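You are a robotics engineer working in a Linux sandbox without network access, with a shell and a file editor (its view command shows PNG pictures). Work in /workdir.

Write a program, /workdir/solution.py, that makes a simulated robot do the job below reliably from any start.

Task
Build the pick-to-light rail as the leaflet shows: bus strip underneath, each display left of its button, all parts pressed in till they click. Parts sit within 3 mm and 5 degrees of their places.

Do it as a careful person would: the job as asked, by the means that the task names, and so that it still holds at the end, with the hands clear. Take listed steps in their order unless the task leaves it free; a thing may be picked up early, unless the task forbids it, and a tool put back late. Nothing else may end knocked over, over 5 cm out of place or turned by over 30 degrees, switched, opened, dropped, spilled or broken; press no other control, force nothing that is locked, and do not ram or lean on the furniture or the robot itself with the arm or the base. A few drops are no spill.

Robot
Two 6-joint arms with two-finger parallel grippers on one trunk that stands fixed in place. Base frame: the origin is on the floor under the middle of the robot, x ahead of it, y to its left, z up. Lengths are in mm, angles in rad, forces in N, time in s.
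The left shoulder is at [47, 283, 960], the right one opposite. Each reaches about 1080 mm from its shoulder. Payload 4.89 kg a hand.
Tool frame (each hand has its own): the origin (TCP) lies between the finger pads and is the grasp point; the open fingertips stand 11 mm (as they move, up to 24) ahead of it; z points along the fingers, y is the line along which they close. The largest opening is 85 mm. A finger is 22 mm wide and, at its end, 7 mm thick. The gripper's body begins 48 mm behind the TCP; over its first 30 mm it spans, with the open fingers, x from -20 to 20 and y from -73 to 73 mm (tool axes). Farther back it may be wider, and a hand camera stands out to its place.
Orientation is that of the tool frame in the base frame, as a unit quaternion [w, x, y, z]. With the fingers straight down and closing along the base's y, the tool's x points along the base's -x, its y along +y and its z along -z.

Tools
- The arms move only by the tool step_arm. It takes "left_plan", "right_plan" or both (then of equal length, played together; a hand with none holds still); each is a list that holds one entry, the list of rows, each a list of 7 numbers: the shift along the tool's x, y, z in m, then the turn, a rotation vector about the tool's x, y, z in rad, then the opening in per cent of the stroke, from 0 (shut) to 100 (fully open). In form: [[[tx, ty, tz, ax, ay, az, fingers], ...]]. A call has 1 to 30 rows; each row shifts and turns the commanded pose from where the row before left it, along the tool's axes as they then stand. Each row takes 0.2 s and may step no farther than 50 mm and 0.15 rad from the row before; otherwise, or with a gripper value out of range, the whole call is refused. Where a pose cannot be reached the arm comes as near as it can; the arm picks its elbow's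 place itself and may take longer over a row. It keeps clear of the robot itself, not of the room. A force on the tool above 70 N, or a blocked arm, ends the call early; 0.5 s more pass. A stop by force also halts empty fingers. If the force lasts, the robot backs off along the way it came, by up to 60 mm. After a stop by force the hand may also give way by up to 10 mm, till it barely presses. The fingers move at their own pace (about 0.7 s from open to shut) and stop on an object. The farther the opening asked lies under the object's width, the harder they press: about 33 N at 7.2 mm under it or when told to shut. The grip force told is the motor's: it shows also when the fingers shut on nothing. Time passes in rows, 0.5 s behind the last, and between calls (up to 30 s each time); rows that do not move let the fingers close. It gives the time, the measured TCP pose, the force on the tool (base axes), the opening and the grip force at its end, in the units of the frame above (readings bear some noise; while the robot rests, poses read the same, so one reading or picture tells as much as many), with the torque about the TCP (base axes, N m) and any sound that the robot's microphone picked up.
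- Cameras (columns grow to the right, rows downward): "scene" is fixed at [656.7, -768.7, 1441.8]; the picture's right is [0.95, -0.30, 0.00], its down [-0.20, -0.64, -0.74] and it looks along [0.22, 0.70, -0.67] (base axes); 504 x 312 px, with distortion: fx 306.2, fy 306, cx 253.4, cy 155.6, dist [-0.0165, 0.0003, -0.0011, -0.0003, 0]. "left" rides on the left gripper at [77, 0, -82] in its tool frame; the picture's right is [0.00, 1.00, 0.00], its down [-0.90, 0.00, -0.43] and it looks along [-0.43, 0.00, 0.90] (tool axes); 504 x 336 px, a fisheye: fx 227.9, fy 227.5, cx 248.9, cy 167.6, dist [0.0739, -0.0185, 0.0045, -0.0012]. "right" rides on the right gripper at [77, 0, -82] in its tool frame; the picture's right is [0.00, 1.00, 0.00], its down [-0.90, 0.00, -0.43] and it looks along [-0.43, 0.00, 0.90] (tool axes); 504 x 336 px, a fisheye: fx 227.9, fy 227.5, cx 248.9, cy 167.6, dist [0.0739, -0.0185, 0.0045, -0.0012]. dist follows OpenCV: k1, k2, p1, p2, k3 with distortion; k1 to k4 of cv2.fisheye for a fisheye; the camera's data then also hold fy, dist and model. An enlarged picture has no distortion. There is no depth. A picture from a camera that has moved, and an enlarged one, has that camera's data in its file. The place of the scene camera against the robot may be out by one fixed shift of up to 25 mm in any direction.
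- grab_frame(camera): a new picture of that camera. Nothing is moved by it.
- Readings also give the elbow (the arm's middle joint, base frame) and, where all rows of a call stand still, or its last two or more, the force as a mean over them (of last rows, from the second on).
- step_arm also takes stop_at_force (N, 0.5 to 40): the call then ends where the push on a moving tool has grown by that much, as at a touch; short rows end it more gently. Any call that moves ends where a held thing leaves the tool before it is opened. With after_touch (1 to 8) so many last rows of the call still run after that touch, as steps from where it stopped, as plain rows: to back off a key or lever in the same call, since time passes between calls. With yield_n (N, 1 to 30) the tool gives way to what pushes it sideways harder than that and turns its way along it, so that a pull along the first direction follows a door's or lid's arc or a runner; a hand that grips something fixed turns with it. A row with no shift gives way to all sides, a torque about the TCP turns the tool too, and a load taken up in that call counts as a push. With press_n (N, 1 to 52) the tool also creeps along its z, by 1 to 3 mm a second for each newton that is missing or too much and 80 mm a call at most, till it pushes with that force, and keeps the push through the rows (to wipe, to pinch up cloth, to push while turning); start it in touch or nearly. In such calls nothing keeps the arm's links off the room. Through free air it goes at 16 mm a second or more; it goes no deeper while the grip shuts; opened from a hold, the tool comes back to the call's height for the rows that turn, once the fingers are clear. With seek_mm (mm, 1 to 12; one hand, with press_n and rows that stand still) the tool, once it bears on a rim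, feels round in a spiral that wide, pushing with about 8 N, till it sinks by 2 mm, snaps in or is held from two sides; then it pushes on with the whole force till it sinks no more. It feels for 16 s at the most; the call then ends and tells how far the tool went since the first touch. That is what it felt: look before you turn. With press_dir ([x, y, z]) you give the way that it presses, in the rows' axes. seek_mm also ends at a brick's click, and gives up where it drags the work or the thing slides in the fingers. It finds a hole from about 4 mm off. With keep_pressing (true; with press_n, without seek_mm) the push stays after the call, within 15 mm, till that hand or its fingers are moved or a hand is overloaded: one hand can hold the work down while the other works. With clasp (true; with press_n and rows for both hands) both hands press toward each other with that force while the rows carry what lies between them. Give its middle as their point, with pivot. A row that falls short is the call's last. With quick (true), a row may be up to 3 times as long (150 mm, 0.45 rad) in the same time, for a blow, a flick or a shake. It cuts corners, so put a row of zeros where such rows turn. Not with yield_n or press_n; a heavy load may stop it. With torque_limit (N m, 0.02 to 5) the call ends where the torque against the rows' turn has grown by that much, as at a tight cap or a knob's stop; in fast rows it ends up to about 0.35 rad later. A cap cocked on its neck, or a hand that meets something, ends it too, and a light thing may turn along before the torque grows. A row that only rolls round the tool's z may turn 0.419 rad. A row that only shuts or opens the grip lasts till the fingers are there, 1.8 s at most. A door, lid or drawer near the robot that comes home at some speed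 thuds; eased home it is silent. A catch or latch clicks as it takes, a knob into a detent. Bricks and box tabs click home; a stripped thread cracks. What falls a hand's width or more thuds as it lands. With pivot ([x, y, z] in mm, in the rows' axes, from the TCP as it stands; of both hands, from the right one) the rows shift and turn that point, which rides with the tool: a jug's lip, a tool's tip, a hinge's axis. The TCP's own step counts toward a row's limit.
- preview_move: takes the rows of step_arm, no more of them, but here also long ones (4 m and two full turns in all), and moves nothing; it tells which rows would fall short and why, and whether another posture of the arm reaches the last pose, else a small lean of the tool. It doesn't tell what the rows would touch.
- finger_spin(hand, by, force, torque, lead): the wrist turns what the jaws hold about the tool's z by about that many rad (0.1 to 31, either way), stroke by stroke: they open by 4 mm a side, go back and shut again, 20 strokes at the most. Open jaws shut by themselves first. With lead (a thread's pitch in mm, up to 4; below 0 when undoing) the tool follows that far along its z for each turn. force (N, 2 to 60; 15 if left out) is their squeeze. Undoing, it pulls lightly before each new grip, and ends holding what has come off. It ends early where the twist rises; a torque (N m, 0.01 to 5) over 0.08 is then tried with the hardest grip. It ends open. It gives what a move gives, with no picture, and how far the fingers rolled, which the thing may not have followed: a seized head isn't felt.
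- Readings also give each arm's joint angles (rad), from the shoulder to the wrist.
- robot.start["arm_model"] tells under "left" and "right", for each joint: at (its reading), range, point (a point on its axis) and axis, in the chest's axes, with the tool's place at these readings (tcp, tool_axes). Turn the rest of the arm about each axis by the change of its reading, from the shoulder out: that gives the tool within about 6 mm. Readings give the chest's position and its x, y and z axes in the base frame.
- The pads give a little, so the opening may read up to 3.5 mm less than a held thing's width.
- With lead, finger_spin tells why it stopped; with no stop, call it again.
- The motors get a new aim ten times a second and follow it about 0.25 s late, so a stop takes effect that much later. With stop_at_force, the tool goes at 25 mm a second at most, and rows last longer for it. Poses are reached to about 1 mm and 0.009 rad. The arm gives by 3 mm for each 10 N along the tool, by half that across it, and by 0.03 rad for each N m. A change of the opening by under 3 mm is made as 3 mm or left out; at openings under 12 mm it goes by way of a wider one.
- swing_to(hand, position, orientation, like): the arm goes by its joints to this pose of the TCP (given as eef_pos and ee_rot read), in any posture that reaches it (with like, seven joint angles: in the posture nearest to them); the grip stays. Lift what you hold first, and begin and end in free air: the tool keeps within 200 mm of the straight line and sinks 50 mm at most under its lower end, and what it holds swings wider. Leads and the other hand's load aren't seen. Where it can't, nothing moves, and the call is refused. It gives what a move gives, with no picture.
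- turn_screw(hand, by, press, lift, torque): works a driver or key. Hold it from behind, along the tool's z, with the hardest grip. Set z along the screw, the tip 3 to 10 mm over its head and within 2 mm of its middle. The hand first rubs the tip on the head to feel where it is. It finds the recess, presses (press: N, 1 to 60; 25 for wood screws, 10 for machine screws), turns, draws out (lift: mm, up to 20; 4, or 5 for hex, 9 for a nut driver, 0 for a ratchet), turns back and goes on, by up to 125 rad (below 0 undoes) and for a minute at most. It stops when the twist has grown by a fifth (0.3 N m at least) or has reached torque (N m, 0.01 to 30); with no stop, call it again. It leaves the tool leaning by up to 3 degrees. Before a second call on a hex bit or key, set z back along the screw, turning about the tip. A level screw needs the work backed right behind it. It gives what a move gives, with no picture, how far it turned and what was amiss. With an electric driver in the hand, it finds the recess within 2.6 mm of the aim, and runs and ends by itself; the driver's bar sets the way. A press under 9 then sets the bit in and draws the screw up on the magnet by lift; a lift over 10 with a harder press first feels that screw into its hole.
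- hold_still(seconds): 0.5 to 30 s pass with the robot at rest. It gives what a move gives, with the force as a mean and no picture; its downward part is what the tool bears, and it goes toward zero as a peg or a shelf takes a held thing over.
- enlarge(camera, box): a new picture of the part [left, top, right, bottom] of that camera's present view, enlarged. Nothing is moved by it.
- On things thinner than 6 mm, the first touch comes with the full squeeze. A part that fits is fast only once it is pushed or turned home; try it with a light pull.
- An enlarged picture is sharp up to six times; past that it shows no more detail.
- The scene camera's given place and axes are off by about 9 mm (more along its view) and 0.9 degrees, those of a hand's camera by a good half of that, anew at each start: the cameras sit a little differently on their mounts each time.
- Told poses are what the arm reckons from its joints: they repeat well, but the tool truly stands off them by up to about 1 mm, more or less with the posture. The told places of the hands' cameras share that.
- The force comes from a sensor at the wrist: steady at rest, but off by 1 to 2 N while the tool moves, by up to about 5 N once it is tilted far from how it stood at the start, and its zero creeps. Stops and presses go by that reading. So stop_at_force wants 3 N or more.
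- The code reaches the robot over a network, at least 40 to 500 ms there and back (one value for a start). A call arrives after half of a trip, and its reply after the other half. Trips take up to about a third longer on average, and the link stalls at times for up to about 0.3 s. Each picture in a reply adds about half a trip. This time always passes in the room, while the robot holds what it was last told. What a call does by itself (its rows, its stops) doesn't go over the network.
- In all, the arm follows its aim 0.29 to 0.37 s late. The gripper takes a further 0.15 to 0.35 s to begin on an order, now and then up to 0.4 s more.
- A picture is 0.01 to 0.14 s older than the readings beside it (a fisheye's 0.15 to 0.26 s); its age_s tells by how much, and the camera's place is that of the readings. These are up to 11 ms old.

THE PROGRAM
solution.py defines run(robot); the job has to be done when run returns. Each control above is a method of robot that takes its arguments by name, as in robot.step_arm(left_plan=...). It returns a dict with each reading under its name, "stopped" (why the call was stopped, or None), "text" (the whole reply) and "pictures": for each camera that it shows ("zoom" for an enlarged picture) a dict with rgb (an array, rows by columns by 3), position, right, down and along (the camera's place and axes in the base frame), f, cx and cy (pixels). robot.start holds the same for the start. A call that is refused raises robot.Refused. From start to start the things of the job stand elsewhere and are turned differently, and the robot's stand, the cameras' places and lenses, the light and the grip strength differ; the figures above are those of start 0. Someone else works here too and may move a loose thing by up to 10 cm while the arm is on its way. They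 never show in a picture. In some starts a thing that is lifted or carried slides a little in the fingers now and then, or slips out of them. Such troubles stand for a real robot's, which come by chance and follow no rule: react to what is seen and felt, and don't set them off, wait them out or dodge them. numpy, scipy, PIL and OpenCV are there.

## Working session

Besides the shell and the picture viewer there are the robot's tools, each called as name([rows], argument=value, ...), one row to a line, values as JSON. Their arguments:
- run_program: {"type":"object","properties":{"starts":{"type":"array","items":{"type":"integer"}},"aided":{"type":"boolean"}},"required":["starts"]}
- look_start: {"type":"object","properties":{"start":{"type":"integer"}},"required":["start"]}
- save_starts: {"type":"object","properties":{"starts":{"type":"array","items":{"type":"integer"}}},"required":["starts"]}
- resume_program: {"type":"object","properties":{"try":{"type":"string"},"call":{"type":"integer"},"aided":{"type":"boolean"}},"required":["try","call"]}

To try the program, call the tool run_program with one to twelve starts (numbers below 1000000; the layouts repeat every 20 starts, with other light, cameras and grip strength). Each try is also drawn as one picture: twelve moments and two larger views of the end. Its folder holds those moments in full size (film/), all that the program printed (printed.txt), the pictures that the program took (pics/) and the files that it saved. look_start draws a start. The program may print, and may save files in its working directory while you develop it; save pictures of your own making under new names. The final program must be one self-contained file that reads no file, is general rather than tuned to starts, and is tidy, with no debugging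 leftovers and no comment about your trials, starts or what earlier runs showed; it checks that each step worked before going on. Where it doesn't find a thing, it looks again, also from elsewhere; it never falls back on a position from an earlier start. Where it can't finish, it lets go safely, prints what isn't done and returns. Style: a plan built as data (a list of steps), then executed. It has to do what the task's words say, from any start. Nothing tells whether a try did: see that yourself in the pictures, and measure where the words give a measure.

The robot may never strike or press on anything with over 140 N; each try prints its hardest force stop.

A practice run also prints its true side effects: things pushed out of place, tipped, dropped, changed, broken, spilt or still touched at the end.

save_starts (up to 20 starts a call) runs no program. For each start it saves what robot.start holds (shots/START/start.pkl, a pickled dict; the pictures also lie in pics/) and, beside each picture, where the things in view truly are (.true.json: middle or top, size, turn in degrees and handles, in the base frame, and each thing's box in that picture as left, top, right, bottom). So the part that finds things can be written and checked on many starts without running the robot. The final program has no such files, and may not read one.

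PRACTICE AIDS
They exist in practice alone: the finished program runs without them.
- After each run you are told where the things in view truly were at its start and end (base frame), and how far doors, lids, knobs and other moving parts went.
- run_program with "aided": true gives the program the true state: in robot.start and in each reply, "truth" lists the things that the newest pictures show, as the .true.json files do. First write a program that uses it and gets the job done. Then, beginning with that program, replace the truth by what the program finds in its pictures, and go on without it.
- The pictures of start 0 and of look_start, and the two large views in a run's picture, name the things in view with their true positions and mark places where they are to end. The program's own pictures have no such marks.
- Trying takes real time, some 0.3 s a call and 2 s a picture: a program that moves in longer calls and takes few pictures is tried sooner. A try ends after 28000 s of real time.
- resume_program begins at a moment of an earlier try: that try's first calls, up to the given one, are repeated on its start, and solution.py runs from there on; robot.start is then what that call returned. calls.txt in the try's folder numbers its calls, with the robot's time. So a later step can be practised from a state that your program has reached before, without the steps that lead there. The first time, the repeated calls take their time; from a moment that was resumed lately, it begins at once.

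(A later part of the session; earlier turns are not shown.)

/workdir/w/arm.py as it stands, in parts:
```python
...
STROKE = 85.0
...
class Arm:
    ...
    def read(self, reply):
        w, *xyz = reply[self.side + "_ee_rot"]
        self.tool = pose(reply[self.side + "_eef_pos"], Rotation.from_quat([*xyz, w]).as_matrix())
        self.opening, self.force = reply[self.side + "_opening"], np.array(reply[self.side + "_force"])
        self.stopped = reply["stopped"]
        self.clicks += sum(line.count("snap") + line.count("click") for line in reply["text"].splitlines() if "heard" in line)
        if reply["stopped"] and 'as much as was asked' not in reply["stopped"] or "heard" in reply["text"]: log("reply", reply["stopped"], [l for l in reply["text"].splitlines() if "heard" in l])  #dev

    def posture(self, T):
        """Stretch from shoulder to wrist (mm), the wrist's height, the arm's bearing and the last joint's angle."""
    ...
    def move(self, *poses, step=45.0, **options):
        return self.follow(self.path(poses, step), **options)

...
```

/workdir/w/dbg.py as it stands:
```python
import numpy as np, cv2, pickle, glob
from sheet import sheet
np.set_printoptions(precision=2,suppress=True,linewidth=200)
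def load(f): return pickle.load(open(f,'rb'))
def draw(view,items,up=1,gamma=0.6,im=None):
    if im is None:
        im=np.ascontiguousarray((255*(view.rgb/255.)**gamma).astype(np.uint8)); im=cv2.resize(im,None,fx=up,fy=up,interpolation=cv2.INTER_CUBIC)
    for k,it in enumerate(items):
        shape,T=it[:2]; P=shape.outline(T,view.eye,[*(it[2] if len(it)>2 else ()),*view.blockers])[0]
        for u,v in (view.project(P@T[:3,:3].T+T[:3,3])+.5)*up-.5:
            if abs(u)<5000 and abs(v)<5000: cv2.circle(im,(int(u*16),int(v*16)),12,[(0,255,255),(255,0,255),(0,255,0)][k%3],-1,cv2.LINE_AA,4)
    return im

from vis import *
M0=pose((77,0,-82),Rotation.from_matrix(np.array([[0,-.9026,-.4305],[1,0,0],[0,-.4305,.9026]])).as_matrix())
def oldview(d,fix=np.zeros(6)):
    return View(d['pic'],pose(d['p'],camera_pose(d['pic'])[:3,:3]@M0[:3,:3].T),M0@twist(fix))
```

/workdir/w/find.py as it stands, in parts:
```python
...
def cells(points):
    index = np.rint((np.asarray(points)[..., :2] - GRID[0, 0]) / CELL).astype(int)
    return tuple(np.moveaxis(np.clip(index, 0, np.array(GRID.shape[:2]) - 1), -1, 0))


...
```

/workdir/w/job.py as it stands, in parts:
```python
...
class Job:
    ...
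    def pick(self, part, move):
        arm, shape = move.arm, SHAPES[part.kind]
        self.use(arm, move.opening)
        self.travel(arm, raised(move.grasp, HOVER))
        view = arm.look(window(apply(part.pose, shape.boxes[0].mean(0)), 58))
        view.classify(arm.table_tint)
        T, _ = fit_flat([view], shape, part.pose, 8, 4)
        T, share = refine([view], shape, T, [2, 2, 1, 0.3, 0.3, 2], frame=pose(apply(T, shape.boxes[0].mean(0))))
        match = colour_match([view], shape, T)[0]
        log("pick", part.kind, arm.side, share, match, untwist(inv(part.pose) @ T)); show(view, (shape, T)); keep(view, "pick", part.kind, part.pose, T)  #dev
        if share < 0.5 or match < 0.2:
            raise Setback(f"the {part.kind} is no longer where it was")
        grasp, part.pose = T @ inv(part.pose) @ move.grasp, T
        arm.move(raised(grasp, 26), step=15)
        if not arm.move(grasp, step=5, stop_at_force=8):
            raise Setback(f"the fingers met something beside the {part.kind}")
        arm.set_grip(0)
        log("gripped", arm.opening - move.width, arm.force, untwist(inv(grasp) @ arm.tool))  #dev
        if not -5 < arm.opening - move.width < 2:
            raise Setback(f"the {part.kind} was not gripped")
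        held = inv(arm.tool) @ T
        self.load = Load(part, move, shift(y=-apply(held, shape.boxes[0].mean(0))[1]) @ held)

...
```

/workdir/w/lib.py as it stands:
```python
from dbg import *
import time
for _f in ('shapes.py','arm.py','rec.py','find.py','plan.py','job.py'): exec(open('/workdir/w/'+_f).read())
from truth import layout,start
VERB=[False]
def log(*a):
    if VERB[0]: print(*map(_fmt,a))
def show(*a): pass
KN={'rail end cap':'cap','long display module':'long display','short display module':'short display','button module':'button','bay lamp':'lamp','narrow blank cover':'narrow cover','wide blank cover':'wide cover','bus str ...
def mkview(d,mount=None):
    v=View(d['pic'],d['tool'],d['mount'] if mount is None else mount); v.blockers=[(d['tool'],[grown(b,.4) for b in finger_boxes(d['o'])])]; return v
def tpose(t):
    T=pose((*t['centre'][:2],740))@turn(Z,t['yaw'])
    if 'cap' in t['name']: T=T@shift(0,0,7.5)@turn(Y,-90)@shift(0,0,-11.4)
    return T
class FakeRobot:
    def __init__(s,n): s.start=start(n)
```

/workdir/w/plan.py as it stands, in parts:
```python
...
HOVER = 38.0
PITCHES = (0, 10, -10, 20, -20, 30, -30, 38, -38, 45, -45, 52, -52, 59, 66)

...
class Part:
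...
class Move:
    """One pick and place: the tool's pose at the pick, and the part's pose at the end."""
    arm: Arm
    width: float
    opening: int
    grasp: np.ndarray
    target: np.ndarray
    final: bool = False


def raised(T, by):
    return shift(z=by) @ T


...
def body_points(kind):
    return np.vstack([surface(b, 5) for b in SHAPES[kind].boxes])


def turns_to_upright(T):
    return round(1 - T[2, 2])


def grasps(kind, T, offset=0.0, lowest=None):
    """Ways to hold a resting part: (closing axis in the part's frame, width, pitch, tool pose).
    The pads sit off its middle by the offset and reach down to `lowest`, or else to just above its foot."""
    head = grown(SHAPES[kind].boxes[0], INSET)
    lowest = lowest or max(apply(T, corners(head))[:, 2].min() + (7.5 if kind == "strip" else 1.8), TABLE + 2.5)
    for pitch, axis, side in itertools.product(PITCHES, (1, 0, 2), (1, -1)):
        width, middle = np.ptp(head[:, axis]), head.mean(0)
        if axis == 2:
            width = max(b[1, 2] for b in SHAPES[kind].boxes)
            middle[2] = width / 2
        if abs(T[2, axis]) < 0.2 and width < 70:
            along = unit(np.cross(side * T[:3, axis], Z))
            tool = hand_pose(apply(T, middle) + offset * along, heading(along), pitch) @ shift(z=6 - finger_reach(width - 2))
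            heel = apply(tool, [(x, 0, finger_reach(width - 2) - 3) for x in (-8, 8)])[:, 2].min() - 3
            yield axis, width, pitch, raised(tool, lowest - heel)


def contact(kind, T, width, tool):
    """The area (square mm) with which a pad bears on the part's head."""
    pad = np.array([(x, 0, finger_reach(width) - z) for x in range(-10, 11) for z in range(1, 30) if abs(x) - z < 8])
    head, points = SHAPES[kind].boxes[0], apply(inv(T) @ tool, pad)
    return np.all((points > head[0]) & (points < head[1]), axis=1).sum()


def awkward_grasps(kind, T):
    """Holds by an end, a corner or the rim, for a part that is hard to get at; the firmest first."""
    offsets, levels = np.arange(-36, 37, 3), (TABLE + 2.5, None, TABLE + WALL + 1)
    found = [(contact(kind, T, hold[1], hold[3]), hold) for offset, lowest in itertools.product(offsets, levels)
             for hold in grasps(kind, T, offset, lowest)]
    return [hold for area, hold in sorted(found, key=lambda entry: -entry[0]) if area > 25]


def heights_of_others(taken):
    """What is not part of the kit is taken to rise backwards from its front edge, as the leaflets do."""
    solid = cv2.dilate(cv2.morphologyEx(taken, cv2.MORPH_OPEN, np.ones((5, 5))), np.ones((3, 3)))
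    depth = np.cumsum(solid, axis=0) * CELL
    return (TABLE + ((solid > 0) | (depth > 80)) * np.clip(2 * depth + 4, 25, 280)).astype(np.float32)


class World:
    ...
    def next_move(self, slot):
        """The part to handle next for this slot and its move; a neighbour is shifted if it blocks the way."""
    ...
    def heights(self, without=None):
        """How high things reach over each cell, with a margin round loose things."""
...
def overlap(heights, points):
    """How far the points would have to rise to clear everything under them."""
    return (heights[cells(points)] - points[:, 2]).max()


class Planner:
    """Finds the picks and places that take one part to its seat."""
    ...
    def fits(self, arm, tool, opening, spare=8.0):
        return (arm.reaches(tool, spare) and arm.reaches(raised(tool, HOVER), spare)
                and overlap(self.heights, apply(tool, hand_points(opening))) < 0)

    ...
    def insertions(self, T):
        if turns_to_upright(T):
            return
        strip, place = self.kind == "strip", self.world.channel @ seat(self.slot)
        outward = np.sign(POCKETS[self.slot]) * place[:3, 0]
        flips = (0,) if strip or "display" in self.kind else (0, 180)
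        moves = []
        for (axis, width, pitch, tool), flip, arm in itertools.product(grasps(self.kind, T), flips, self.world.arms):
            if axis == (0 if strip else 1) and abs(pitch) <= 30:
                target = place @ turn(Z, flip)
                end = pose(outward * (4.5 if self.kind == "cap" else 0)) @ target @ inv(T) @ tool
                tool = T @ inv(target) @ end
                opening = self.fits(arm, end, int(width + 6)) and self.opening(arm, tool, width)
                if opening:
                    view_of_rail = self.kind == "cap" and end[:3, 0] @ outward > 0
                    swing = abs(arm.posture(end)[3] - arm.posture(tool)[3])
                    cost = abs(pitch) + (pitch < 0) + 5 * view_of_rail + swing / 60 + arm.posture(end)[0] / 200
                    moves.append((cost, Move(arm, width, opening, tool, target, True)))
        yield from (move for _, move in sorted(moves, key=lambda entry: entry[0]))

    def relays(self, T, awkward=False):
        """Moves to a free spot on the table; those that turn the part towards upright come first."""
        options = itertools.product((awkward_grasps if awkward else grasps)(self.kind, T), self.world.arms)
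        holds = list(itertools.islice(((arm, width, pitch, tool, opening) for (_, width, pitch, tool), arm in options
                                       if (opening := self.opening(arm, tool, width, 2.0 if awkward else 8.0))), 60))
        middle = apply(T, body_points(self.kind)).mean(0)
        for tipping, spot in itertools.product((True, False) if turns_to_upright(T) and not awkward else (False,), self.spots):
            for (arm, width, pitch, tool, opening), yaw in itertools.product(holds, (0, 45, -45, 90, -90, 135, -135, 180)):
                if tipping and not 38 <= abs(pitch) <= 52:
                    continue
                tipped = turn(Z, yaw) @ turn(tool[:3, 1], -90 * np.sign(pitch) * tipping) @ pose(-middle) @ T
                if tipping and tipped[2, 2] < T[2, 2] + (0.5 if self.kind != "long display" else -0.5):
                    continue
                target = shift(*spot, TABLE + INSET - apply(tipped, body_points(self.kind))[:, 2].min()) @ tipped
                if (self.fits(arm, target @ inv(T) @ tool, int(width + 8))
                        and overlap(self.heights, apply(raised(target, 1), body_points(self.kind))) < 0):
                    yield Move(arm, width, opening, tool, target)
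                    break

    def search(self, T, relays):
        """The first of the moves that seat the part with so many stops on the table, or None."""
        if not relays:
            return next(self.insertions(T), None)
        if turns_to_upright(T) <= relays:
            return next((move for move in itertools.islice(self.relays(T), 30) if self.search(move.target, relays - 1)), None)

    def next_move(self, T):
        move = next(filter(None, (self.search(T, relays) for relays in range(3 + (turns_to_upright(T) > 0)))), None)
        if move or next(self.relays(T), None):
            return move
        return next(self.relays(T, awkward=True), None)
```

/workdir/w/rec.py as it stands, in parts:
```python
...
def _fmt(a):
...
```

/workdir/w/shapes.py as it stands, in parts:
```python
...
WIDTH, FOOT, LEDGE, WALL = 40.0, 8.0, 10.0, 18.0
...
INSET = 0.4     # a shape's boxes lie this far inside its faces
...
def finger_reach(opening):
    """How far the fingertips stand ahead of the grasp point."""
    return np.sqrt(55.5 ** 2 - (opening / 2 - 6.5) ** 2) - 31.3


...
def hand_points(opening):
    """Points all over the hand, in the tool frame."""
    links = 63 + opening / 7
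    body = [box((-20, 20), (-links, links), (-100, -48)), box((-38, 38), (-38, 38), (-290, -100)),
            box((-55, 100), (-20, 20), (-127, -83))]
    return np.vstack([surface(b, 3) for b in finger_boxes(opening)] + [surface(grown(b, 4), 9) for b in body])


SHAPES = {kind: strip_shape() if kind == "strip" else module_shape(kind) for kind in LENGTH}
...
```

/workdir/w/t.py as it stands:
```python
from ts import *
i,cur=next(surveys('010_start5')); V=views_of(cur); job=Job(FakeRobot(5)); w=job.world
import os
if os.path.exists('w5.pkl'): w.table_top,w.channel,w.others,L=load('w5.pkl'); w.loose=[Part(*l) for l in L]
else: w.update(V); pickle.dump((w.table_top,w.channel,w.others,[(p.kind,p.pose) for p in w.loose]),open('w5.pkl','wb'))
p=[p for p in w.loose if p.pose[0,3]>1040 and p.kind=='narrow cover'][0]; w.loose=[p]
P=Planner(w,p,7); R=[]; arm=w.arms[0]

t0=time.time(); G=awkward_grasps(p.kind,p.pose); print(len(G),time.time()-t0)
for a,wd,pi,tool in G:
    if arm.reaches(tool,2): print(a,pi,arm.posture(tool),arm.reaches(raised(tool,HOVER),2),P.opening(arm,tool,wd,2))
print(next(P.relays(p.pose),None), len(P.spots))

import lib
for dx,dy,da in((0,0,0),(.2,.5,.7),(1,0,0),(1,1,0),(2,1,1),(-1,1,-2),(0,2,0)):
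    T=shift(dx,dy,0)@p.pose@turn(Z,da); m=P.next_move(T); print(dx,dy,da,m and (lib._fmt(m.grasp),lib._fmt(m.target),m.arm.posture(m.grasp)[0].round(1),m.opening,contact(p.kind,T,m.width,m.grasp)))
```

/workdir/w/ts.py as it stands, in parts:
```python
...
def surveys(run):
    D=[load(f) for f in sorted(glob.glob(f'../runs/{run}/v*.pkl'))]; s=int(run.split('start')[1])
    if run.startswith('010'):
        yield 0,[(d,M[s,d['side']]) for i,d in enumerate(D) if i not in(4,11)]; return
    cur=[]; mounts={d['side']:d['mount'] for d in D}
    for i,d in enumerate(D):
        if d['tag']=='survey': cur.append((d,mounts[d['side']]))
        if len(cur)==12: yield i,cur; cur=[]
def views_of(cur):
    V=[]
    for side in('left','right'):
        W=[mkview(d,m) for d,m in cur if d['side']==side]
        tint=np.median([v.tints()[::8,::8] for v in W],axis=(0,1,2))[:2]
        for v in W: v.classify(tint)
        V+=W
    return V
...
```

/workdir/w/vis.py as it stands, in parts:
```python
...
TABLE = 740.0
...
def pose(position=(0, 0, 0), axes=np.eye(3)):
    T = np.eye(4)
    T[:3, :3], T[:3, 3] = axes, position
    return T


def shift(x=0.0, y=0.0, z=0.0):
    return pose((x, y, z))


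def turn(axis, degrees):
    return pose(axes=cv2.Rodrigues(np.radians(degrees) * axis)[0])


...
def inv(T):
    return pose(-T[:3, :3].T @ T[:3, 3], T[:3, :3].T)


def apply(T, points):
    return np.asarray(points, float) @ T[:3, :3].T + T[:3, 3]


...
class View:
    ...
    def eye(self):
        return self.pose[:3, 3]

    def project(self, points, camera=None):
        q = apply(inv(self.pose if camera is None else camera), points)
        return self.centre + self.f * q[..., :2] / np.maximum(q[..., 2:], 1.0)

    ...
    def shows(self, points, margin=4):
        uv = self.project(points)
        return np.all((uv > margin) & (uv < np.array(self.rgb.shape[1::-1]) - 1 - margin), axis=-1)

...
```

```bash
cd /workdir/w && python - <<'E'
import re
s=open('plan.py').read()
s=s.replace('''    """One pick and place: the tool's pose at the pick, and the part's pose at the end."""
    arm: Arm
    width: float
    opening: int
    grasp: np.ndarray
    target: np.ndarray
''','''    """One pick and place: the tool's pose at the pick, the part's pose in the tool, and its pose at the end."""
    arm: Arm
    width: float
    opening: int
    grasp: np.ndarray
    hold: np.ndarray
    target: np.ndarray
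''')
s=s.replace('''    """Ways to hold a resting part: (closing axis in the part's frame, width, pitch, tool pose).
''','''    """Ways to hold a resting part: (closing axis in the part's frame, width, pitch, tool pose, part in the tool).
''')
s=s.replace('''            yield axis, width, pitch, raised(tool, lowest - heel)
''','''            tool = raised(tool, lowest - heel)
            yield axis, width, pitch, tool, inv(tool) @ T
''')
s=s.replace('''def contact(kind, T, width, tool):''','''def contact(kind, width, hold):''')
s=s.replace('''apply(inv(T) @ tool, pad)''','''apply(inv(hold), pad)''')
old=s[s.index('def awkward_grasps'):s.index('def heights_of_others')]
new='''def awkward_grasps(kind, T):
    """Holds for a part that is hard to get at, the firmest first: by an end or the rim, or askew so that the pads turn it."""
    middle, found = pose(apply(T, SHAPES[kind].boxes[0].mean(0))), []
    ways = [(0, offset) for offset in range(-36, 37, 3)] + list(itertools.product((12, -12, 24, -24), (0, 6, -6, 12, -12)))
    for (skew, offset), lowest in itertools.product(ways, (TABLE + 2.5, None, TABLE + WALL + 1)):
        for grasp in grasps(kind, middle @ turn(Z, skew) @ inv(middle) @ T, offset, lowest):
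            found.append((contact(kind, grasp[1], grasp[4]) * (1 - abs(skew) / 40), grasp))
    return [grasp for area, grasp in sorted(found, key=lambda entry: -entry[0]) if area > 25]


'''
s=s.replace(old,new)
s=s.replace('''        for (axis, width, pitch, tool), flip, arm in''','''        for (axis, width, pitch, _, hold), flip, arm in''')
s=s.replace('''else 0)) @ target @ inv(T) @ tool
''','''else 0)) @ target @ inv(hold)
''')
s=s.replace('''Move(arm, width, opening, tool, target, True)''','''Move(arm, width, opening, tool, inv(tool) @ T, target, True)''')
old=s[s.index('    def relays('):s.index('    def search(')]
new='''    def holds(self, T, awkward):
        """The grasps that an arm can get at: (arm, width, opening, tool pose, part in the tool, pitch)."""
        options = itertools.product((awkward_grasps if awkward else grasps)(self.kind, T), self.world.arms)
        for (_, width, pitch, tool, hold), arm in options:
            span = 2 * np.abs(apply(inv(tool) @ T, body_points(self.kind))[:, 1]).max() + 2 * INSET + 0.01
            if span < STROKE - 14 and (opening := self.opening(arm, tool, span, 3.0 if awkward else 8.0)):
                yield arm, width, opening, tool, hold, pitch

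    def relays(self, T, awkward=False):
        """Moves to a free spot on the table; those that turn the part towards upright come first."""
        holds, body = list(itertools.islice(self.holds(T, awkward), 60)), body_points(self.kind)
        for tipping, spot in itertools.product((True, False) if turns_to_upright(T) and not awkward else (False,), self.spots):
            for (arm, width, opening, tool, hold, pitch), yaw in itertools.product(holds, (0, 45, -45, 90, -90, 135, -135, 180)):
                if tipping and not 38 <= abs(pitch) <= 52:
                    continue
                tipped = turn(Z, yaw) @ turn(tool[:3, 1], -90 * np.sign(pitch) * tipping) @ tool @ hold
                if tipping and tipped[2, 2] < T[2, 2] + (0.5 if self.kind != "long display" else -0.5):
                    continue
                points = apply(tipped, body)
                target = shift(*(spot - points.mean(0)[:2]), TABLE + INSET - points[:, 2].min()) @ tipped
                if self.fits(arm, target @ inv(hold), int(width + 8)) and overlap(self.heights, apply(raised(target, 1), body)) < 0:
                    yield Move(arm, width, opening, tool, hold, target)
                    break

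'''
s=s.replace(old,new)
open('plan.py','w').write(s)
s=open('job.py').read()
s=s.replace('''        held = inv(arm.tool) @ T
''','''        held = inv(arm.tool) @ grasp @ move.hold
''')
open('job.py','w').write(s)
E
sed -i 's/contact(p.kind,T,m.width,m.grasp)/contact(p.kind,m.width,m.hold)/' t.py
cat > t2.py <<'E'
from ts import *
job=Job(FakeRobot(5)); w=job.world
w.table_top,w.channel,w.others,L=load('w5.pkl'); w.loose=[Part(*l) for l in L]
p=[p for p in w.loose if p.pose[0,3]>1040 and p.kind=='narrow cover'][0]; w.loose=[p]
import lib
P=Planner(w,p,7); arm=w.arms[0]
for dx,dy,da in((0,0,0),(.2,.5,.7),(1,0,0),(1,1,0),(2,1,1),(-1,1,-2),(0,2,3),(5,0,10),(10,0,30)):
    t0=time.time();T=shift(dx,dy,0)@p.pose@turn(Z,da); m=P.next_move(T); print(dx,dy,da,m and (lib._fmt(m.grasp),lib._fmt(m.grasp@m.hold),lib._fmt(m.target),m.arm.posture(m.grasp)[0].round(1),m.opening,contact(p.kind,m.width,m.hold)),round(time.time()-t0,1))
E
python t2.py; python tplan.py 0 1 4 8
```

```text
0 0 0 ('<1030.0 70.6 764.8|-163.7 52.0 -0.0>', '<1063.8 80.5 740.0|106.3 -0.0 -0.0>', '<656.0 -112.0 740.0|106.3 -0.0 -0.0>', np.float64(813.8), 28, np.int64(48)) 6.5
0.2 0.5 0.7 None 6.4
1 0 0 None 6.4
1 1 0 None 6.6
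2 1 1 None 6.6
-1 1 -2 ('<1028.6 72.8 764.8|-165.7 52.0 0.0>', '<1062.8 81.5 740.0|104.3 -0.0 -0.0>', '<656.0 -112.0 740.0|104.3 -0.0 -0.0>', np.float64(808.3), 28, np.int64(48)) 6.5
0 2 3 None 6.6
5 0 10 None 6.5
10 0 30 None 6.5
0 strip:L0 long :R20 short:L0 short:R0 lamp:L0>R0 butto:R38>R0 butto:R0 cap:L0>L-38>L-0 cap:R-38>R-0 wide :R-10 wide :L30 narro:L20 narro:L10 3.0
1 strip:L0 long :R10 short:R0 short:R0 lamp:L0>R0 butto:R0 butto:L30 cap:L0>R45>L-0 cap:R45>R-0 wide :L0 wide :R0 narro:L0 narro:R0 3.2
4 strip:R0 long :R10 short:L0 short:R0 lamp:L10>R0 butto:R0 butto:R0 cap:L0>R-38n>L0 cap:L-38>R-0 wide :L10 wide :R0 narro:L0 narro:R0 3.3
8 strip:L0 long :L20 short:L0 short:R-10 lamp:L20 butto:R0 butto:L10 cap:L-38>L-0 cap:L-38>R0 wide :L-20 wide :L30 narro:L10 narro:R0 2.0
```

```bash
cd /workdir/w && cat > t3.py <<'E'
from ts import *
job=Job(FakeRobot(5)); w=job.world
w.table_top,w.channel,w.others,L=load('w5.pkl'); w.loose=[Part(*l) for l in L]
p=[p for p in w.loose if p.pose[0,3]>1040 and p.kind=='narrow cover'][0]; w.loose=[p]
import lib
P=Planner(w,p,7); arm=w.arms[0]
T=shift(1,1,0)@p.pose
G=awkward_grasps(p.kind,T)
for a,wd,pi,tool,hold in G:
    span = 2 * np.abs(apply(inv(tool) @ T, body_points(p.kind))[:, 1]).max()
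    if arm.posture(tool)[0]<815: print(a,pi,lib._fmt(tool),np.round(arm.posture(tool),1),np.round(arm.posture(raised(tool,HOVER))[0],1),round(span),[round(float(overlap(P.heights,apply(tool,hand_points(int(span+q))))),1) for q in (14,8)],contact(p.kind,wd,hold))
H=P.heights-740
i,j=cells(np.array([1064,80]))
np.set_printoptions(linewidth=250)
print(H[i-20:i+30:2,j-30:j+30:2].astype(int))
E
python t3.py | cut -c1-200
```

```text
0 59 <1049.3 80.4 763.2|-175.7 59.0 0.0> [810.3 803.6 -15.4 169.5] 803.9 27 [118.5, 108.5] 229
0 52 <1050.6 80.5 764.8|-175.7 52.0 0.0> [810.6 836.8 -15.  167.8] 805.7 27 [122.4, 110.8] 220
0 -52 <1050.6 80.5 764.8|4.3 -52.0 0.0> [810.6 836.8 -15.  -12.2] 805.7 27 [122.4, 110.8] 220
0 52 <1044.6 80.0 764.8|-175.7 52.0 0.0> [805.2 836.8 -15.2 167.7] 800.3 27 [110.4, 98.8] 191
0 -52 <1044.6 80.0 764.8|4.3 -52.0 0.0> [805.2 836.8 -15.2 -12.3] 800.3 27 [110.4, 98.8] 191
0 59 <1043.3 79.9 763.2|-175.7 59.0 0.0> [805.1 803.6 -15.6 169.4] 798.6 27 [98.5, 96.5] 190
0 45 <1046.1 80.1 766.1|-175.7 45.0 0.0> [810.9 868.5 -14.7 166.3] 807.5 27 [111.2, 99.7] 188
0 -45 <1046.1 80.1 766.1|4.3 -45.0 0.0> [810.9 868.5 -14.7 -13.7] 807.5 27 [111.2, 99.7] 188
0 66 <1042.3 79.9 761.4|-175.7 66.0 0.0> [810.4 769.5 -15.9 171.5] 802.4 27 [98.5, 96.5] 185
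0 66 <1054.4 83.0 761.4|172.3 66.0 0.0> [805.5 768.5 -12.4 178.1] 797.4 33 [143.8, 144.2] 264
0 66 <1060.3 82.2 761.4|172.3 66.0 0.0> [811.3 768.5 -12.4 178.1] 803.2 33 [155.8, 148.2] 264
0 59 <1055.4 82.8 763.2|172.3 59.0 0.0> [801.7 802.2 -12.3 177.6] 795.1 33 [143.7, 144.7] 246
0 59 <1061.3 82.0 763.2|172.3 59.0 0.0> [807.5 802.2 -12.3 177.6] 801.0 33 [155.7, 149.8] 245
0 52 <1038.6 79.6 764.8|-175.7 52.0 0.0> [799.9 836.8 -15.3 167.6] 795.0 27 [90.4, 86.8] 137
0 -52 <1038.6 79.6 764.8|4.3 -52.0 0.0> [799.9 836.8 -15.3 -12.4] 795.0 27 [90.4, 86.8] 137
0 45 <1040.1 79.7 766.1|-175.7 45.0 0.0> [805.5 868.6 -14.8 166.2] 802.1 27 [91.2, 87.7] 136
0 -45 <1040.1 79.7 766.1|4.3 -45.0 0.0> [805.5 868.6 -14.8 -13.8] 802.1 27 [91.2, 87.7] 136
0 59 <1037.4 79.5 763.2|-175.7 59.0 0.0> [799.8 803.6 -15.7 169.4] 793.3 27 [86.5, 86.2] 134
0 66 <1048.4 83.8 761.4|172.3 66.0 0.0> [799.8 768.5 -12.4 178.1] 791.6 33 [133.6, 132.2] 233
0 59 <1049.4 83.6 763.2|172.3 59.0 0.0> [795.9 802.2 -12.3 177.6] 789.3 33 [131.8, 133.8] 229
0 -52 <1056.6 82.7 764.8|-7.7 -52.0 -0.0> [803.5 835.1 -12.2  -2.8] 798.5 33 [145.8, 144.7] 223
0 52 <1056.6 82.7 764.8|172.3 52.0 0.0> [803.5 835.1 -12.2 177.2] 798.5 33 [145.8, 144.7] 223
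0 66 <1036.3 79.4 761.4|-175.7 66.0 0.0> [805.2 769.5 -16.1 171.4] 797.1 27 [86.5, 83.6] 127
0 52 <1050.7 83.5 764.8|172.3 52.0 0.0> [797.6 835.1 -12.2 177.2] 792.6 33 [133.8, 134.4] 220
0 -52 <1050.7 83.5 764.8|-7.7 -52.0 -0.0> [797.6 835.1 -12.2  -2.8] 792.6 33 [133.8, 134.4] 220
0 -52 <1062.6 81.9 764.8|-7.7 -52.0 -0.0> [809.3 835.1 -12.2  -2.8] 804.3 33 [157.8, 150.4] 220
0 52 <1062.6 81.9 764.8|172.3 52.0 0.0> [809.3 835.1 -12.2 177.2] 804.3 33 [157.8, 150.4] 220
0 45 <1052.1 83.3 766.1|172.3 45.0 0.0> [804.8 866.6 -12.1 176.9] 801.3 33 [136.4, 139.1] 204
0 -45 <1052.1 83.3 766.1|-7.7 -45.0 0.0> [804.8 866.6 -12.1  -3.1] 801.3 33 [136.4, 139.1] 204
0 -45 <1058.1 82.5 766.1|-7.7 -45.0 0.0> [810.7 866.6 -12.1  -3.1] 807.2 33 [146.5, 143.1] 204
0 45 <1058.1 82.5 766.1|172.3 45.0 0.0> [810.7 866.6 -12.1 176.9] 807.2 33 [146.5, 143.1] 204
0 38 <1047.8 83.8 767.1|172.3 38.0 0.0> [811.4 896.3 -12.  176.6] 809.3 33 [128.7, 128.1] 201
0 -38 <1047.8 83.8 767.1|-7.7 -38.0 -0.0> [811.4 896.3 -12.   -3.4] 809.3 33 [128.7, 128.1] 201
0 52 <1044.7 84.3 764.8|172.3 52.0 0.0> [791.8 835.1 -12.3 177.2] 786.7 33 [124.0, 122.4] 191
0 -52 <1044.7 84.3 764.8|-7.7 -52.0 -0.0> [791.8 835.1 -12.3  -2.8] 786.7 33 [124.0, 122.4] 191
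0 59 <1043.5 84.4 763.2|172.3 59.0 0.0> [790.1 802.2 -12.4 177.6] 783.5 33 [122.2, 121.8] 190
0 45 <1046.2 84.1 766.1|172.3 45.0 0.0> [799.  866.6 -12.2 176.8] 795.4 33 [127.2, 127.1] 188
0 -45 <1046.2 84.1 766.1|-7.7 -45.0 0.0> [799.  866.6 -12.2  -3.2] 795.4 33 [127.2, 127.1] 188
0 66 <1042.5 84.6 761.4|172.3 66.0 0.0> [794.1 768.5 -12.5 178.1] 785.8 33 [121.6, 120.9] 185
0 66 <1048.3 80.3 768.7|-175.7 66.0 0.0> [813.9 776.8 -15.8 171.5] 806.2 27 [111.2, 101.2] 95
0 66 <1042.3 79.9 768.7|-175.7 66.0 0.0> [808.7 776.8 -15.9 171.5] 801.0 27 [91.2, 89.2] 89
1 52 <1056.3 91.6 764.0|130.3 52.0 0.0> [ 814.7  846.9   -3.2 -147. ] 810.3 44 [186.1, 175.3] 153
1 -52 <1056.3 91.6 764.0|-49.7 -52.0 -0.0> [814.7 846.9  -3.2  33. ] 810.3 44 [186.1, 175.3] 153
0 38 <1041.9 84.7 767.1|172.3 38.0 0.0> [805.5 896.3 -12.1 176.6] 803.4 33 [119.0, 116.1] 152
0 -38 <1041.9 84.7 767.1|-7.7 -38.0 -0.0> [805.5 896.3 -12.1  -3.4] 803.4 33 [119.0, 116.1] 152
1 59 <1055.5 92.5 762.5|130.3 59.0 0.0> [ 814.8  812.4   -2.3 -150.8] 808.8 44 [183.0, 176.4] 147
0 59 <1049.3 80.4 770.5|-175.7 59.0 0.0> [808.9 810.9 -15.4 169.5] 802.8 27 [111.2, 101.2] 82
0 59 <1055.3 80.8 770.5|-175.7 59.0 0.0> [814.2 810.9 -15.3 169.6] 808.1 27 [123.2, 113.2] 82
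0 59 <1043.3 79.9 770.5|-175.7 59.0 0.0> [803.7 810.9 -15.6 169.4] 797.5 27 [91.2, 89.2] 81
0 52 <1038.8 85.1 764.8|172.3 52.0 0.0> [786.  835.1 -12.3 177.2] 780.8 33 [112.0, 110.6] 137
0 -52 <1038.8 85.1 764.8|-7.7 -52.0 -0.0> [786.  835.1 -12.3  -2.8] 780.8 33 [112.0, 110.6] 137
0 45 <1040.2 84.9 766.1|172.3 45.0 0.0> [793.1 866.6 -12.2 176.8] 789.5 33 [117.2, 115.1] 136
0 -45 <1040.2 84.9 766.1|-7.7 -45.0 0.0> [793.1 866.6 -12.2  -3.2] 789.5 33 [117.2, 115.1] 136
0 59 <1037.5 85.2 763.2|172.3 59.0 0.0> [784.4 802.2 -12.4 177.6] 777.6 33 [112.6, 109.8] 134
0 52 <1050.6 80.5 772.1|-175.7 52.0 0.0> [809.5 844.1 -15.  167.8] 804.9 27 [115.1, 103.5] 76
0 -52 <1050.6 80.5 772.1|4.3 -52.0 0.0> [809.5 844.1 -15.  -12.2] 804.9 27 [115.1, 103.5] 76
0 52 <1044.6 80.0 772.1|-175.7 52.0 0.0> [804.2 844.1 -15.2 167.7] 799.6 27 [103.1, 91.5] 76
0 -52 <1056.6 80.9 772.1|4.3 -52.0 0.0> [814.8 844.1 -14.9 -12.1] 810.3 27 [127.1, 115.5] 76
0 52 <1056.6 80.9 772.1|-175.7 52.0 0.0> [814.8 844.1 -14.9 167.9] 810.3 27 [127.1, 115.5] 76
0 -52 <1044.6 80.0 772.1|4.3 -52.0 0.0> [804.2 844.1 -15.2 -12.3] 799.6 27 [103.1, 91.5] 76
0 45 <1046.1 80.1 773.4|-175.7 45.0 0.0> [810.1 875.8 -14.7 166.3] 807.0 27 [103.9, 92.4] 75
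0 -45 <1046.1 80.1 773.4|4.3 -45.0 0.0> [810.1 875.8 -14.7 -13.7] 807.0 27 [103.9, 92.4] 75
0 66 <1036.5 85.4 761.4|172.3 66.0 0.0> [788.4 768.5 -12.5 178. ] 780.0 33 [113.6, 108.9] 127
0 66 <1036.3 79.4 768.7|-175.7 66.0 0.0> [803.6 776.8 -16.1 171.4] 795.8 27 [79.2, 76.3] 69
0 -52 <1031.0 71.6 764.8|16.3 -52.0 -0.0> [814.2 841.3 -18.3 -23. ] 809.6 19 [8.5, 8.5] 48
0 52 <1031.0 71.6 764.8|-163.7 52.0 -0.0> [814.2 841.3 -18.3 157. ] 809.6 19 [6.0, 1.0] 48
0 59 <1037.4 79.5 770.5|-175.7 59.0 0.0> [798.4 810.9 -15.7 169.4] 792.2 27 [79.2, 78.9] 65
0 45 <1040.1 79.7 773.4|-175.7 45.0 0.0> [804.7 875.9 -14.8 166.2] 801.6 27 [83.9, 80.4] 63
0 52 <1038.6 79.6 772.1|-175.7 52.0 0.0> [798.8 844.1 -15.3 167.6] 794.2 27 [83.1, 79.5] 63
0 -45 <1040.1 79.7 773.4|4.3 -45.0 0.0> [804.7 875.9 -14.8 -13.8] 801.6 27 [83.9, 80.4] 63
0 -52 <1038.6 79.6 772.1|4.3 -52.0 0.0> [798.8 844.1 -15.3 -12.4] 794.2 27 [83.1, 79.5] 63
1 52 <1052.4 96.2 764.0|130.3 52.0 0.0> [ 809.8  847.1   -2.9 -146.8] 805.4 44 [179.8, 176.7] 96
1 -52 <1052.4 96.2 764.0|-49.7 -52.0 -0.0> [809.8 847.1  -2.9  33.2] 805.4 44 [179.8, 176.7] 96
0 66 <1048.4 83.8 768.7|172.3 66.0 0.0> [798.1 775.8 -12.4 178.1] 790.2 33 [126.3, 124.9] 95
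0 66 <1054.4 83.0 768.7|172.3 66.0 0.0> [803.8 775.8 -12.4 178.1] 796.0 33 [136.5, 136.9] 95
0 66 <1060.3 82.2 768.7|172.3 66.0 0.0> [809.6 775.8 -12.4 178.1] 801.8 33 [148.5, 140.9] 95
1 59 <1051.7 97.1 762.5|130.3 59.0 0.0> [ 809.9  812.6   -2.1 -150.5] 803.8 44 [180.5, 177.2] 89
0 66 <1042.5 84.6 768.7|172.3 66.0 0.0> [792.4 775.8 -12.5 178.1] 784.4 33 [114.3, 113.6] 89
0 59 <1049.4 83.6 770.5|172.3 59.0 0.0> [794.5 809.5 -12.3 177.6] 788.2 33 [124.5, 126.5] 82
0 59 <1055.4 82.8 770.5|172.3 59.0 0.0> [800.3 809.5 -12.3 177.6] 794.1 33 [136.4, 137.4] 82
0 59 <1061.3 82.0 770.5|172.3 59.0 0.0> [806.1 809.5 -12.3 177.6] 799.9 33 [148.4, 142.5] 82
0 59 <1043.5 84.4 770.5|172.3 59.0 0.0> [788.7 809.5 -12.4 177.6] 782.4 33 [114.9, 114.5] 81
0 52 <1050.7 83.5 772.1|172.3 52.0 0.0> [796.5 842.4 -12.2 177.2] 791.8 33 [126.5, 127.1] 76
0 -52 <1050.7 83.5 772.1|-7.7 -52.0 -0.0> [796.5 842.4 -12.2  -2.8] 791.8 33 [126.5, 127.1] 76
0 38 <1047.8 83.8 774.4|172.3 38.0 0.0> [810.8 903.6 -12.  176.6] 809.1 33 [121.4, 120.8] 76
0 52 <1044.7 84.3 772.1|172.3 52.0 0.0> [790.7 842.4 -12.3 177.2] 785.9 33 [116.7, 115.1] 76
0 -52 <1056.6 82.7 772.1|-7.7 -52.0 -0.0> [802.4 842.4 -12.2  -2.8] 797.7 33 [138.5, 137.4] 76
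0 -38 <1047.8 83.8 774.4|-7.7 -38.0 -0.0> [810.8 903.6 -12.   -3.4] 809.1 33 [121.4, 120.8] 76
0 52 <1056.6 82.7 772.1|172.3 52.0 0.0> [802.4 842.4 -12.2 177.2] 797.7 33 [138.5, 137.4] 76
0 -52 <1044.7 84.3 772.1|-7.7 -52.0 -0.0> [790.7 842.4 -12.3  -2.8] 785.9 33 [116.7, 115.1] 76
0 -52 <1062.6 81.9 772.1|-7.7 -52.0 -0.0> [808.2 842.4 -12.2  -2.8] 803.6 33 [150.5, 143.1] 76
0 52 <1062.6 81.9 772.1|172.3 52.0 0.0> [808.2 842.4 -12.2 177.2] 803.6 33 [150.5, 143.1] 76
0 45 <1052.1 83.3 773.4|172.3 45.0 0.0> [804.  873.9 -12.1 176.9] 800.9 33 [129.1, 131.8] 75
0 -45 <1052.1 83.3 773.4|-7.7 -45.0 0.0> [804.  873.9 -12.1  -3.1] 800.9 33 [129.1, 131.8] 75
0 45 <1046.2 84.1 773.4|172.3 45.0 0.0> [798.1 873.9 -12.2 176.8] 795.0 33 [119.9, 119.8] 75
0 -45 <1058.1 82.5 773.4|-7.7 -45.0 0.0> [809.9 873.9 -12.1  -3.1] 806.8 33 [139.2, 135.8] 75
0 45 <1058.1 82.5 773.4|172.3 45.0 0.0> [809.9 873.9 -12.1 176.9] 806.8 33 [139.2, 135.8] 75
0 -45 <1046.2 84.1 773.4|-7.7 -45.0 0.0> [798.1 873.9 -12.2  -3.2] 795.0 33 [119.9, 119.8] 75
1 59 <1055.5 92.5 769.8|130.3 59.0 0.0> [ 813.5  819.7   -2.3 -150.8] 807.8 44 [175.7, 169.1] 72
1 52 <1056.3 91.6 771.3|130.3 52.0 0.0> [ 813.8  854.2   -3.2 -147. ] 809.7 44 [178.8, 168.0] 69
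1 -52 <1056.3 91.6 771.3|-49.7 -52.0 -0.0> [813.8 854.2  -3.2  33. ] 809.7 44 [178.8, 168.0] 69
0 66 <1036.5 85.4 768.7|172.3 66.0 0.0> [786.6 775.8 -12.5 178. ] 778.6 33 [106.3, 101.6] 69
0 38 <1041.9 84.7 774.4|172.3 38.0 0.0> [804.9 903.6 -12.1 176.6] 803.2 33 [111.7, 108.8] 65
0 59 <1037.5 85.2 770.5|172.3 59.0 0.0> [782.9 809.5 -12.4 177.6] 776.5 33 [105.3, 102.5] 65
0 -38 <1041.9 84.7 774.4|-7.7 -38.0 -0.0> [804.9 903.6 -12.1  -3.4] 803.2 33 [111.7, 108.8] 65
0 45 <1040.2 84.9 773.4|172.3 45.0 0.0> [792.3 873.9 -12.2 176.8] 789.1 33 [109.9, 107.8] 63
0 52 <1038.8 85.1 772.1|172.3 52.0 0.0> [784.8 842.4 -12.3 177.2] 780.1 33 [104.7, 103.3] 63
0 -45 <1040.2 84.9 773.4|-7.7 -45.0 0.0> [792.3 873.9 -12.2  -3.2] 789.1 33 [109.9, 107.8] 63
0 -52 <1038.8 85.1 772.1|-7.7 -52.0 -0.0> [784.8 842.4 -12.3  -2.8] 780.1 33 [104.7, 103.3] 63
[[  0   0   0   0   0   0   0   0   0   0   0   0   0   0   0   0   0   0   0   0   0   0  25  48  60  60  60  60  60  60]
 [  0   0   0   0   0   0   0   0   0   0   0   0   0   0   0   0   0   0   0   0   0   0  25  56  68  68  68  68  68  68]
 [  0   0   0   0   0   0   0   0   0   0   0   0   0   0   0   0   0   0   0   0   0   0  25  64  76  76  76  76  76  76]
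 [  0   0   0   0   0   0   0   0   0   0   0   0   0   0   0   0   0   0   0   0   0   0  32  72  84  84  84  84  84  84]
 [  0   0   0   0   0   0   0   0   0   0   0   0   0   0   0   0   0   0   0   0   0   0  40  80  92  92  92  92  92  92]
 [  0   0   0   0   0   0   0   0   0   0   0   0   0   0   0   0   0   0   0   0   0   0  48  88 100 100 100 100 100 100]
 [  0   0   0   0   0   0   0   0   0   0   0   0   0   0   0   0   0   0   0   0   0  25  56  96 108 108 108 108 108 108]
 [  0   0   0   0   0   0   0   0   0   0   0   0   0   0   0   0   0   0   0   0   0  25  64 104 116 116 116 116 116 116]
 [  0   0   0   0   0   0   0   0   0   0   0   0   0   0   0   0   0   0   0   0   0  28  72 112 124 124 124 124 124 124]
 [  0   0   0   0   0   0   0   0   0   0   0   0   0   0   0   0   0   0   0   0  25  36  80 120 132 132 132 132 132 132]
 [  0   0   0   0   0   0   0   0   0   0   0   0   0   0   0   0   0   0   0   0  25  44  88 128 140 140 140 140 140 140]
 [  0   0   0   0   0   0   0   0   0   0   0   0   0   0   0   0   0   0   0   0  28  52  96 136 148 148 148 148 148 148]
 [  0   0   0   0   0   0   0   0   0   0   0   0   0   0   0   0   0   0   0   0   0  60 104 144 156 156 156 156 156 156]
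 [  0   0   0   0   0   0   0   0   0   0   0   0   0   0   0   0   0   0   0   0   0  68 112 152 164 164 164 164 164 164]
 [  0   0   0   0   0   0   0   0   0   0   0   0   0   0   0   0   0   0   0   0   0  76 120 160 172 172 172 172 172 172]
 [  0   0   0   0   0   0   0   0   0   0   0   0   0   0   0   0   0   0   0   0   0  84 128 168 180 180 180 180 180 180]
 [  0   0   0   0   0   0   0   0   0   0   0   0   0   0   0   0   0   0   0  25  36  92 136 176 188 188 188 188 188 188]
 [  0   0   0   0   0   0   0   0   0   0   0   0   0   0   0   0   0   0   0  25  44 100 144 184 196 196 196 196 196 196]
 [  0   0   0   0   0   0   0   0   0   0   0   0   0   0   0   0   0   0   0  25  52 108 152 192 204 204 204 204 204 204]
 [  0   0   0   0   0   0   0   0   0   0   0   0   0   0   0   0   0   0   0  32  60 116 160 200 212 212 212 212 212 212]
 [  0   0   0   0   0   0   0   0   0   0   0   0   0   0   0   0   0   0   0  40  68 124 168 208 220 220 220 220 220 220]
 [  0   0   0   0   0   0   0   0   0   0   0   0   0   0   0   0   0   0   0  48  76 132 176 216 228 228 228 228 228 228]
 [  0   0   0   0   0   0   0   0   0   0   0   0   0   0   0   0   0   0  25  56  84 140 184 224 236 236 236 236 236 236]
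 [  0   0   0   0   0   0   0   0   0   0   0   0   0   0   0   0   0   0  25  64  92 148 192 232 244 244 244 244 244 244]
 [  0   0   0   0   0   0   0   0   0   0   0   0   0   0   0   0   0   0  25  72 100 156 200 240 252 252 252 252 252 252]]
```

```bash
cd /workdir/w && python - <<'E'
s=open('plan.py').read()
old=s[s.index('def awkward_grasps'):s.index('def heights_of_others')]
new='''def awkward_grasps(kind, T):
    """Holds for a part that is hard to get at, the firmest first: by an end or the rim, then askew so that the pads turn it."""
    middle = pose(apply(T, SHAPES[kind].boxes[0].mean(0)))
    for skew in (0, 7, -7, 14, -14, 24, -24):
        turned = middle @ turn(Z, skew) @ inv(middle) @ T
        found = [(contact(kind, grasp[1], grasp[4]), grasp)
                 for offset, lowest in itertools.product(range(-36, 37, 3), (TABLE + 2.5, None, TABLE + WALL + 1))
                 for grasp in grasps(kind, turned, offset, lowest)]
        yield from (grasp for area, grasp in sorted(found, key=lambda entry: -entry[0]) if area > 40)


'''
s=s.replace(old,new)
s=s.replace("list(itertools.islice(self.holds(T, awkward), 60))","list(itertools.islice(self.holds(T, awkward), 3 if awkward else 60))")
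s=s.replace('''    pad = np.array([(x, 0, finger_reach(width) - z) for x in range(-10, 11) for z in range(1, 30) if abs(x) - z < 8])
    head, points = SHAPES[kind].boxes[0], apply(inv(hold), pad)
''','''    head, points = SHAPES[kind].boxes[0], apply(inv(hold) @ shift(z=finger_reach(width)), PAD)
''')
s=s.replace('''PITCHES = (''','''PAD = np.array([(x, 0, -z) for x in range(-10, 11) for z in range(1, 30) if abs(x) - z < 8])
PITCHES = (''')
open('plan.py','w').write(s)
E
python t2.py
```

```text
0 0 0 ('<1030.0 70.6 764.8|-163.7 52.0 -0.0>', '<1063.8 80.5 740.0|106.3 -0.0 -0.0>', '<656.0 -112.0 740.0|106.3 -0.0 -0.0>', np.float64(813.8), 28, np.int64(48)) 4.2
0.2 0.5 0.7 None 4.2
1 0 0 None 4.2
1 1 0 None 4.2
2 1 1 None 4.2
-1 1 -2 ('<1028.6 72.8 764.8|-165.7 52.0 0.0>', '<1062.8 81.5 740.0|104.3 -0.0 -0.0>', '<656.0 -112.0 740.0|104.3 -0.0 -0.0>', np.float64(808.3), 28, np.int64(48)) 4.3
0 2 3 None 4.3
5 0 10 None 4.1
10 0 30 None 4.2
```

```bash
cd /workdir/w && cat > t3.py <<'E'
from ts import *
job=Job(FakeRobot(5)); w=job.world
w.table_top,w.channel,w.others,L=load('w5.pkl'); w.loose=[Part(*l) for l in L]
p=[p for p in w.loose if p.pose[0,3]>1040 and p.kind=='narrow cover'][0]; w.loose=[p]
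import lib
P=Planner(w,p,7); arm=w.arms[0]
T=shift(1,1,0)@p.pose
R=[]
for a,wd,pi,tool,hold in awkward_grasps(p.kind,T):
    span = 2 * np.abs(apply(inv(tool) @ T, body_points(p.kind))[:, 1]).max()
    if arm.posture(tool)[0]<815:
        pts=apply(tool,hand_points(int(span+8))); o=P.heights[cells(pts)]-pts[:,2]; k=o.argmax()
        R.append((o.max(),pi,lib._fmt(tool),np.round(arm.posture(tool),0),round(span),contact(p.kind,wd,hold),pts[k].round(),apply(inv(tool),pts[k]).round()))
for r in sorted(R,key=lambda r:r[0])[:8]: print(*r)
print([ (t['name'],t['centre'],t.get('size'),t['yaw']) for t in start_truth(5) if 'leaf' in t['name'] or 'card' in t['name']] if 'start_truth' in globals() else '')
i,cur=next(surveys('010_start5')); V=views_of(cur)
V=[v for v in V if v.shows([1064,80,750],20)]
ims=[]
for v in V[:3]:
    im=np.ascontiguousarray(v.rgb.astype(np.uint8))
    for x in range(1000,1140,20):
        for y in range(40,200,20):
            u,vv=v.project(np.array([x,y,740.])); cv2.circle(im,(int(u),int(vv)),1,(255,0,0) if (x,y)!=(1060,100) else (0,0,255),-1)
    ims.append(im)
cv2.imwrite('/workdir/w/x.png',np.hstack(ims)[...,::-1])
E
python t3.py | cut -c1-200; cat truth.py
```

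```text
1.0133947275761557 52 <1031.0 71.6 764.8|-163.7 52.0 -0.0> [814. 841. -18. 157.] 19 48 [1017.  116.  787.] [ 17. -46. -14.]
8.494435744711382 -52 <1031.0 71.6 764.8|16.3 -52.0 -0.0> [814. 841. -18. -23.] 19 48 [916.  13. 732.] [104. -24. -79.]
22.947402001011596 59 <1028.8 75.6 763.2|-170.7 59.0 0.0> [801. 805. -17. 166.] 24 44 [1039.  107.  757.] [  3. -29.  16.]
25.11296776895574 -52 <1030.0 75.8 764.8|9.3 -52.0 0.0> [800. 838. -17. -17.] 24 48 [1041.  107.  759.] [-5. 29. 16.]
25.11296776895574 52 <1030.0 75.8 764.8|-170.7 52.0 0.0> [800. 838. -17. 163.] 24 48 [1041.  107.  759.] [  5. -29.  16.]
26.861060514957558 66 <1033.7 76.4 768.7|-170.7 66.0 -0.0> [811. 778. -18. 168.] 24 51 [1042.  107.  757.] [ -5. -29.  16.]
27.64740200411211 59 <1034.7 76.6 770.5|-170.7 59.0 0.0> [805. 812. -17. 166.] 24 49 [1045.  108.  764.] [  3. -29.  16.]
27.724939291476744 66 <1030.7 76.0 761.4|-170.7 66.0 -0.0> [810. 770. -18. 168.] 24 69 [1040.  107.  752.] [ -3. -29.  16.]

import json,pickle
def layout(s):
    T={}
    for c in ['scene','left','right']:
        for t in json.load(open(f'/workdir/shots/{s}/pics/000_{c}.true.json'))['things']:
            T[(t['name'],tuple(t['centre']))]=t
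    return list(T.values())
def start(s): return pickle.load(open(f'/workdir/shots/{s}/start.pkl','rb'))
```

View /workdir/w/x.png

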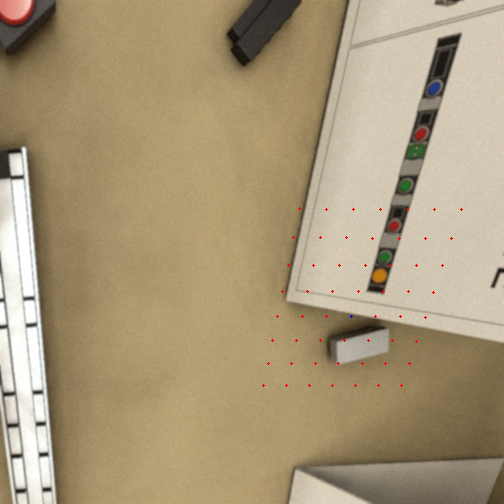

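```bash
cd /workdir/w && python - <<'E'
import json
for s in (5,0):
  for c in ['scene']:
    J=json.load(open(f'/workdir/shots/{s}/pics/000_{c}.true.json'))
    print(J.keys(), set(t['name'] for t in J['things']))
E
cat > t3.py <<'E'
from ts import *
i,cur=next(surveys('010_start5')); V=views_of(cur)
ims=[]
for k,v in enumerate(V):
    if v.shows([1064,120,760],-100): ims.append(cv2.resize(v.rgb.astype(np.uint8),(400,400))); print(k,v.eye.round())
cv2.imwrite('/workdir/w/x.png',np.hstack(ims)[...,::-1])
E
python t3.py
```

```text
dict_keys(['time_s', 'things']) {'short display module', 'narrow blank cover', 'wide blank cover', 'long display module', 'light rail channel', 'bay lamp', 'button module', 'bus strip', 'rail end cap'}
dict_keys(['time_s', 'things']) {'short display module', 'narrow blank cover', 'wide blank cover', 'long display module', 'light rail channel', 'bay lamp', 'button module', 'bus strip', 'rail end cap'}
1 [ 824.  183. 1117.]
3 [ 823.  403. 1117.]
7 [ 823. -187. 1118.]
```

View /workdir/shots/5/pics/000_scene.png

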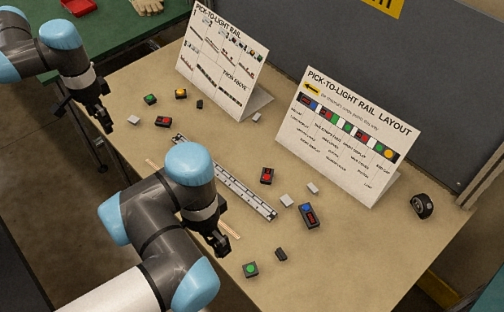

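```bash
cd /workdir/w && python - <<'E'
s=open('plan.py').read()
s=s.replace("solid = cv2.dilate(cv2.morphologyEx(taken, cv2.MORPH_OPEN, np.ones((5, 5))), np.ones((3, 3)))","solid = cv2.morphologyEx(taken, cv2.MORPH_OPEN, np.ones((5, 5)))")
open('plan.py','w').write(s)
E
rm w5.pkl; python t.py | tail -8 | cut -c1-160; python t2.py | cut -c1-170
```

```text
0 0 0 ('<1030.0 70.6 764.8|-163.7 52.0 -0.0>', '<1063.8 80.5 740.0|106.3 -0.0 -0.0>', '<656.0 -112.0 740.0|106.3 -0.0 -0.0>', np.float64(813.8), 34, np.int64(48)) 4.7
0.2 0.5 0.7 None 4.6
1 0 0 None 4.6
1 1 0 None 4.6
2 1 1 None 4.4
-1 1 -2 ('<1030.1 73.2 766.1|14.3 -45.0 -0.0>', '<1062.8 81.5 740.0|104.3 -0.0 -0.0>', '<656.0 -112.0 740.0|104.3 -0.0 -0.0>', np.float64(812.1), 28, np.int64(51)) 3.6
0 2 3 None 4.5
5 0 10 None 4.4
10 0 30 None 4.3Traceback (most recent call last):
  File "/workdir/w/t.py", line 9, in <module>
    t0=time.time(); G=awkward_grasps(p.kind,p.pose); print(len(G),time.time()-t0)
                                                           ~~~^^^
TypeError: object of type 'generator' has no len()
```

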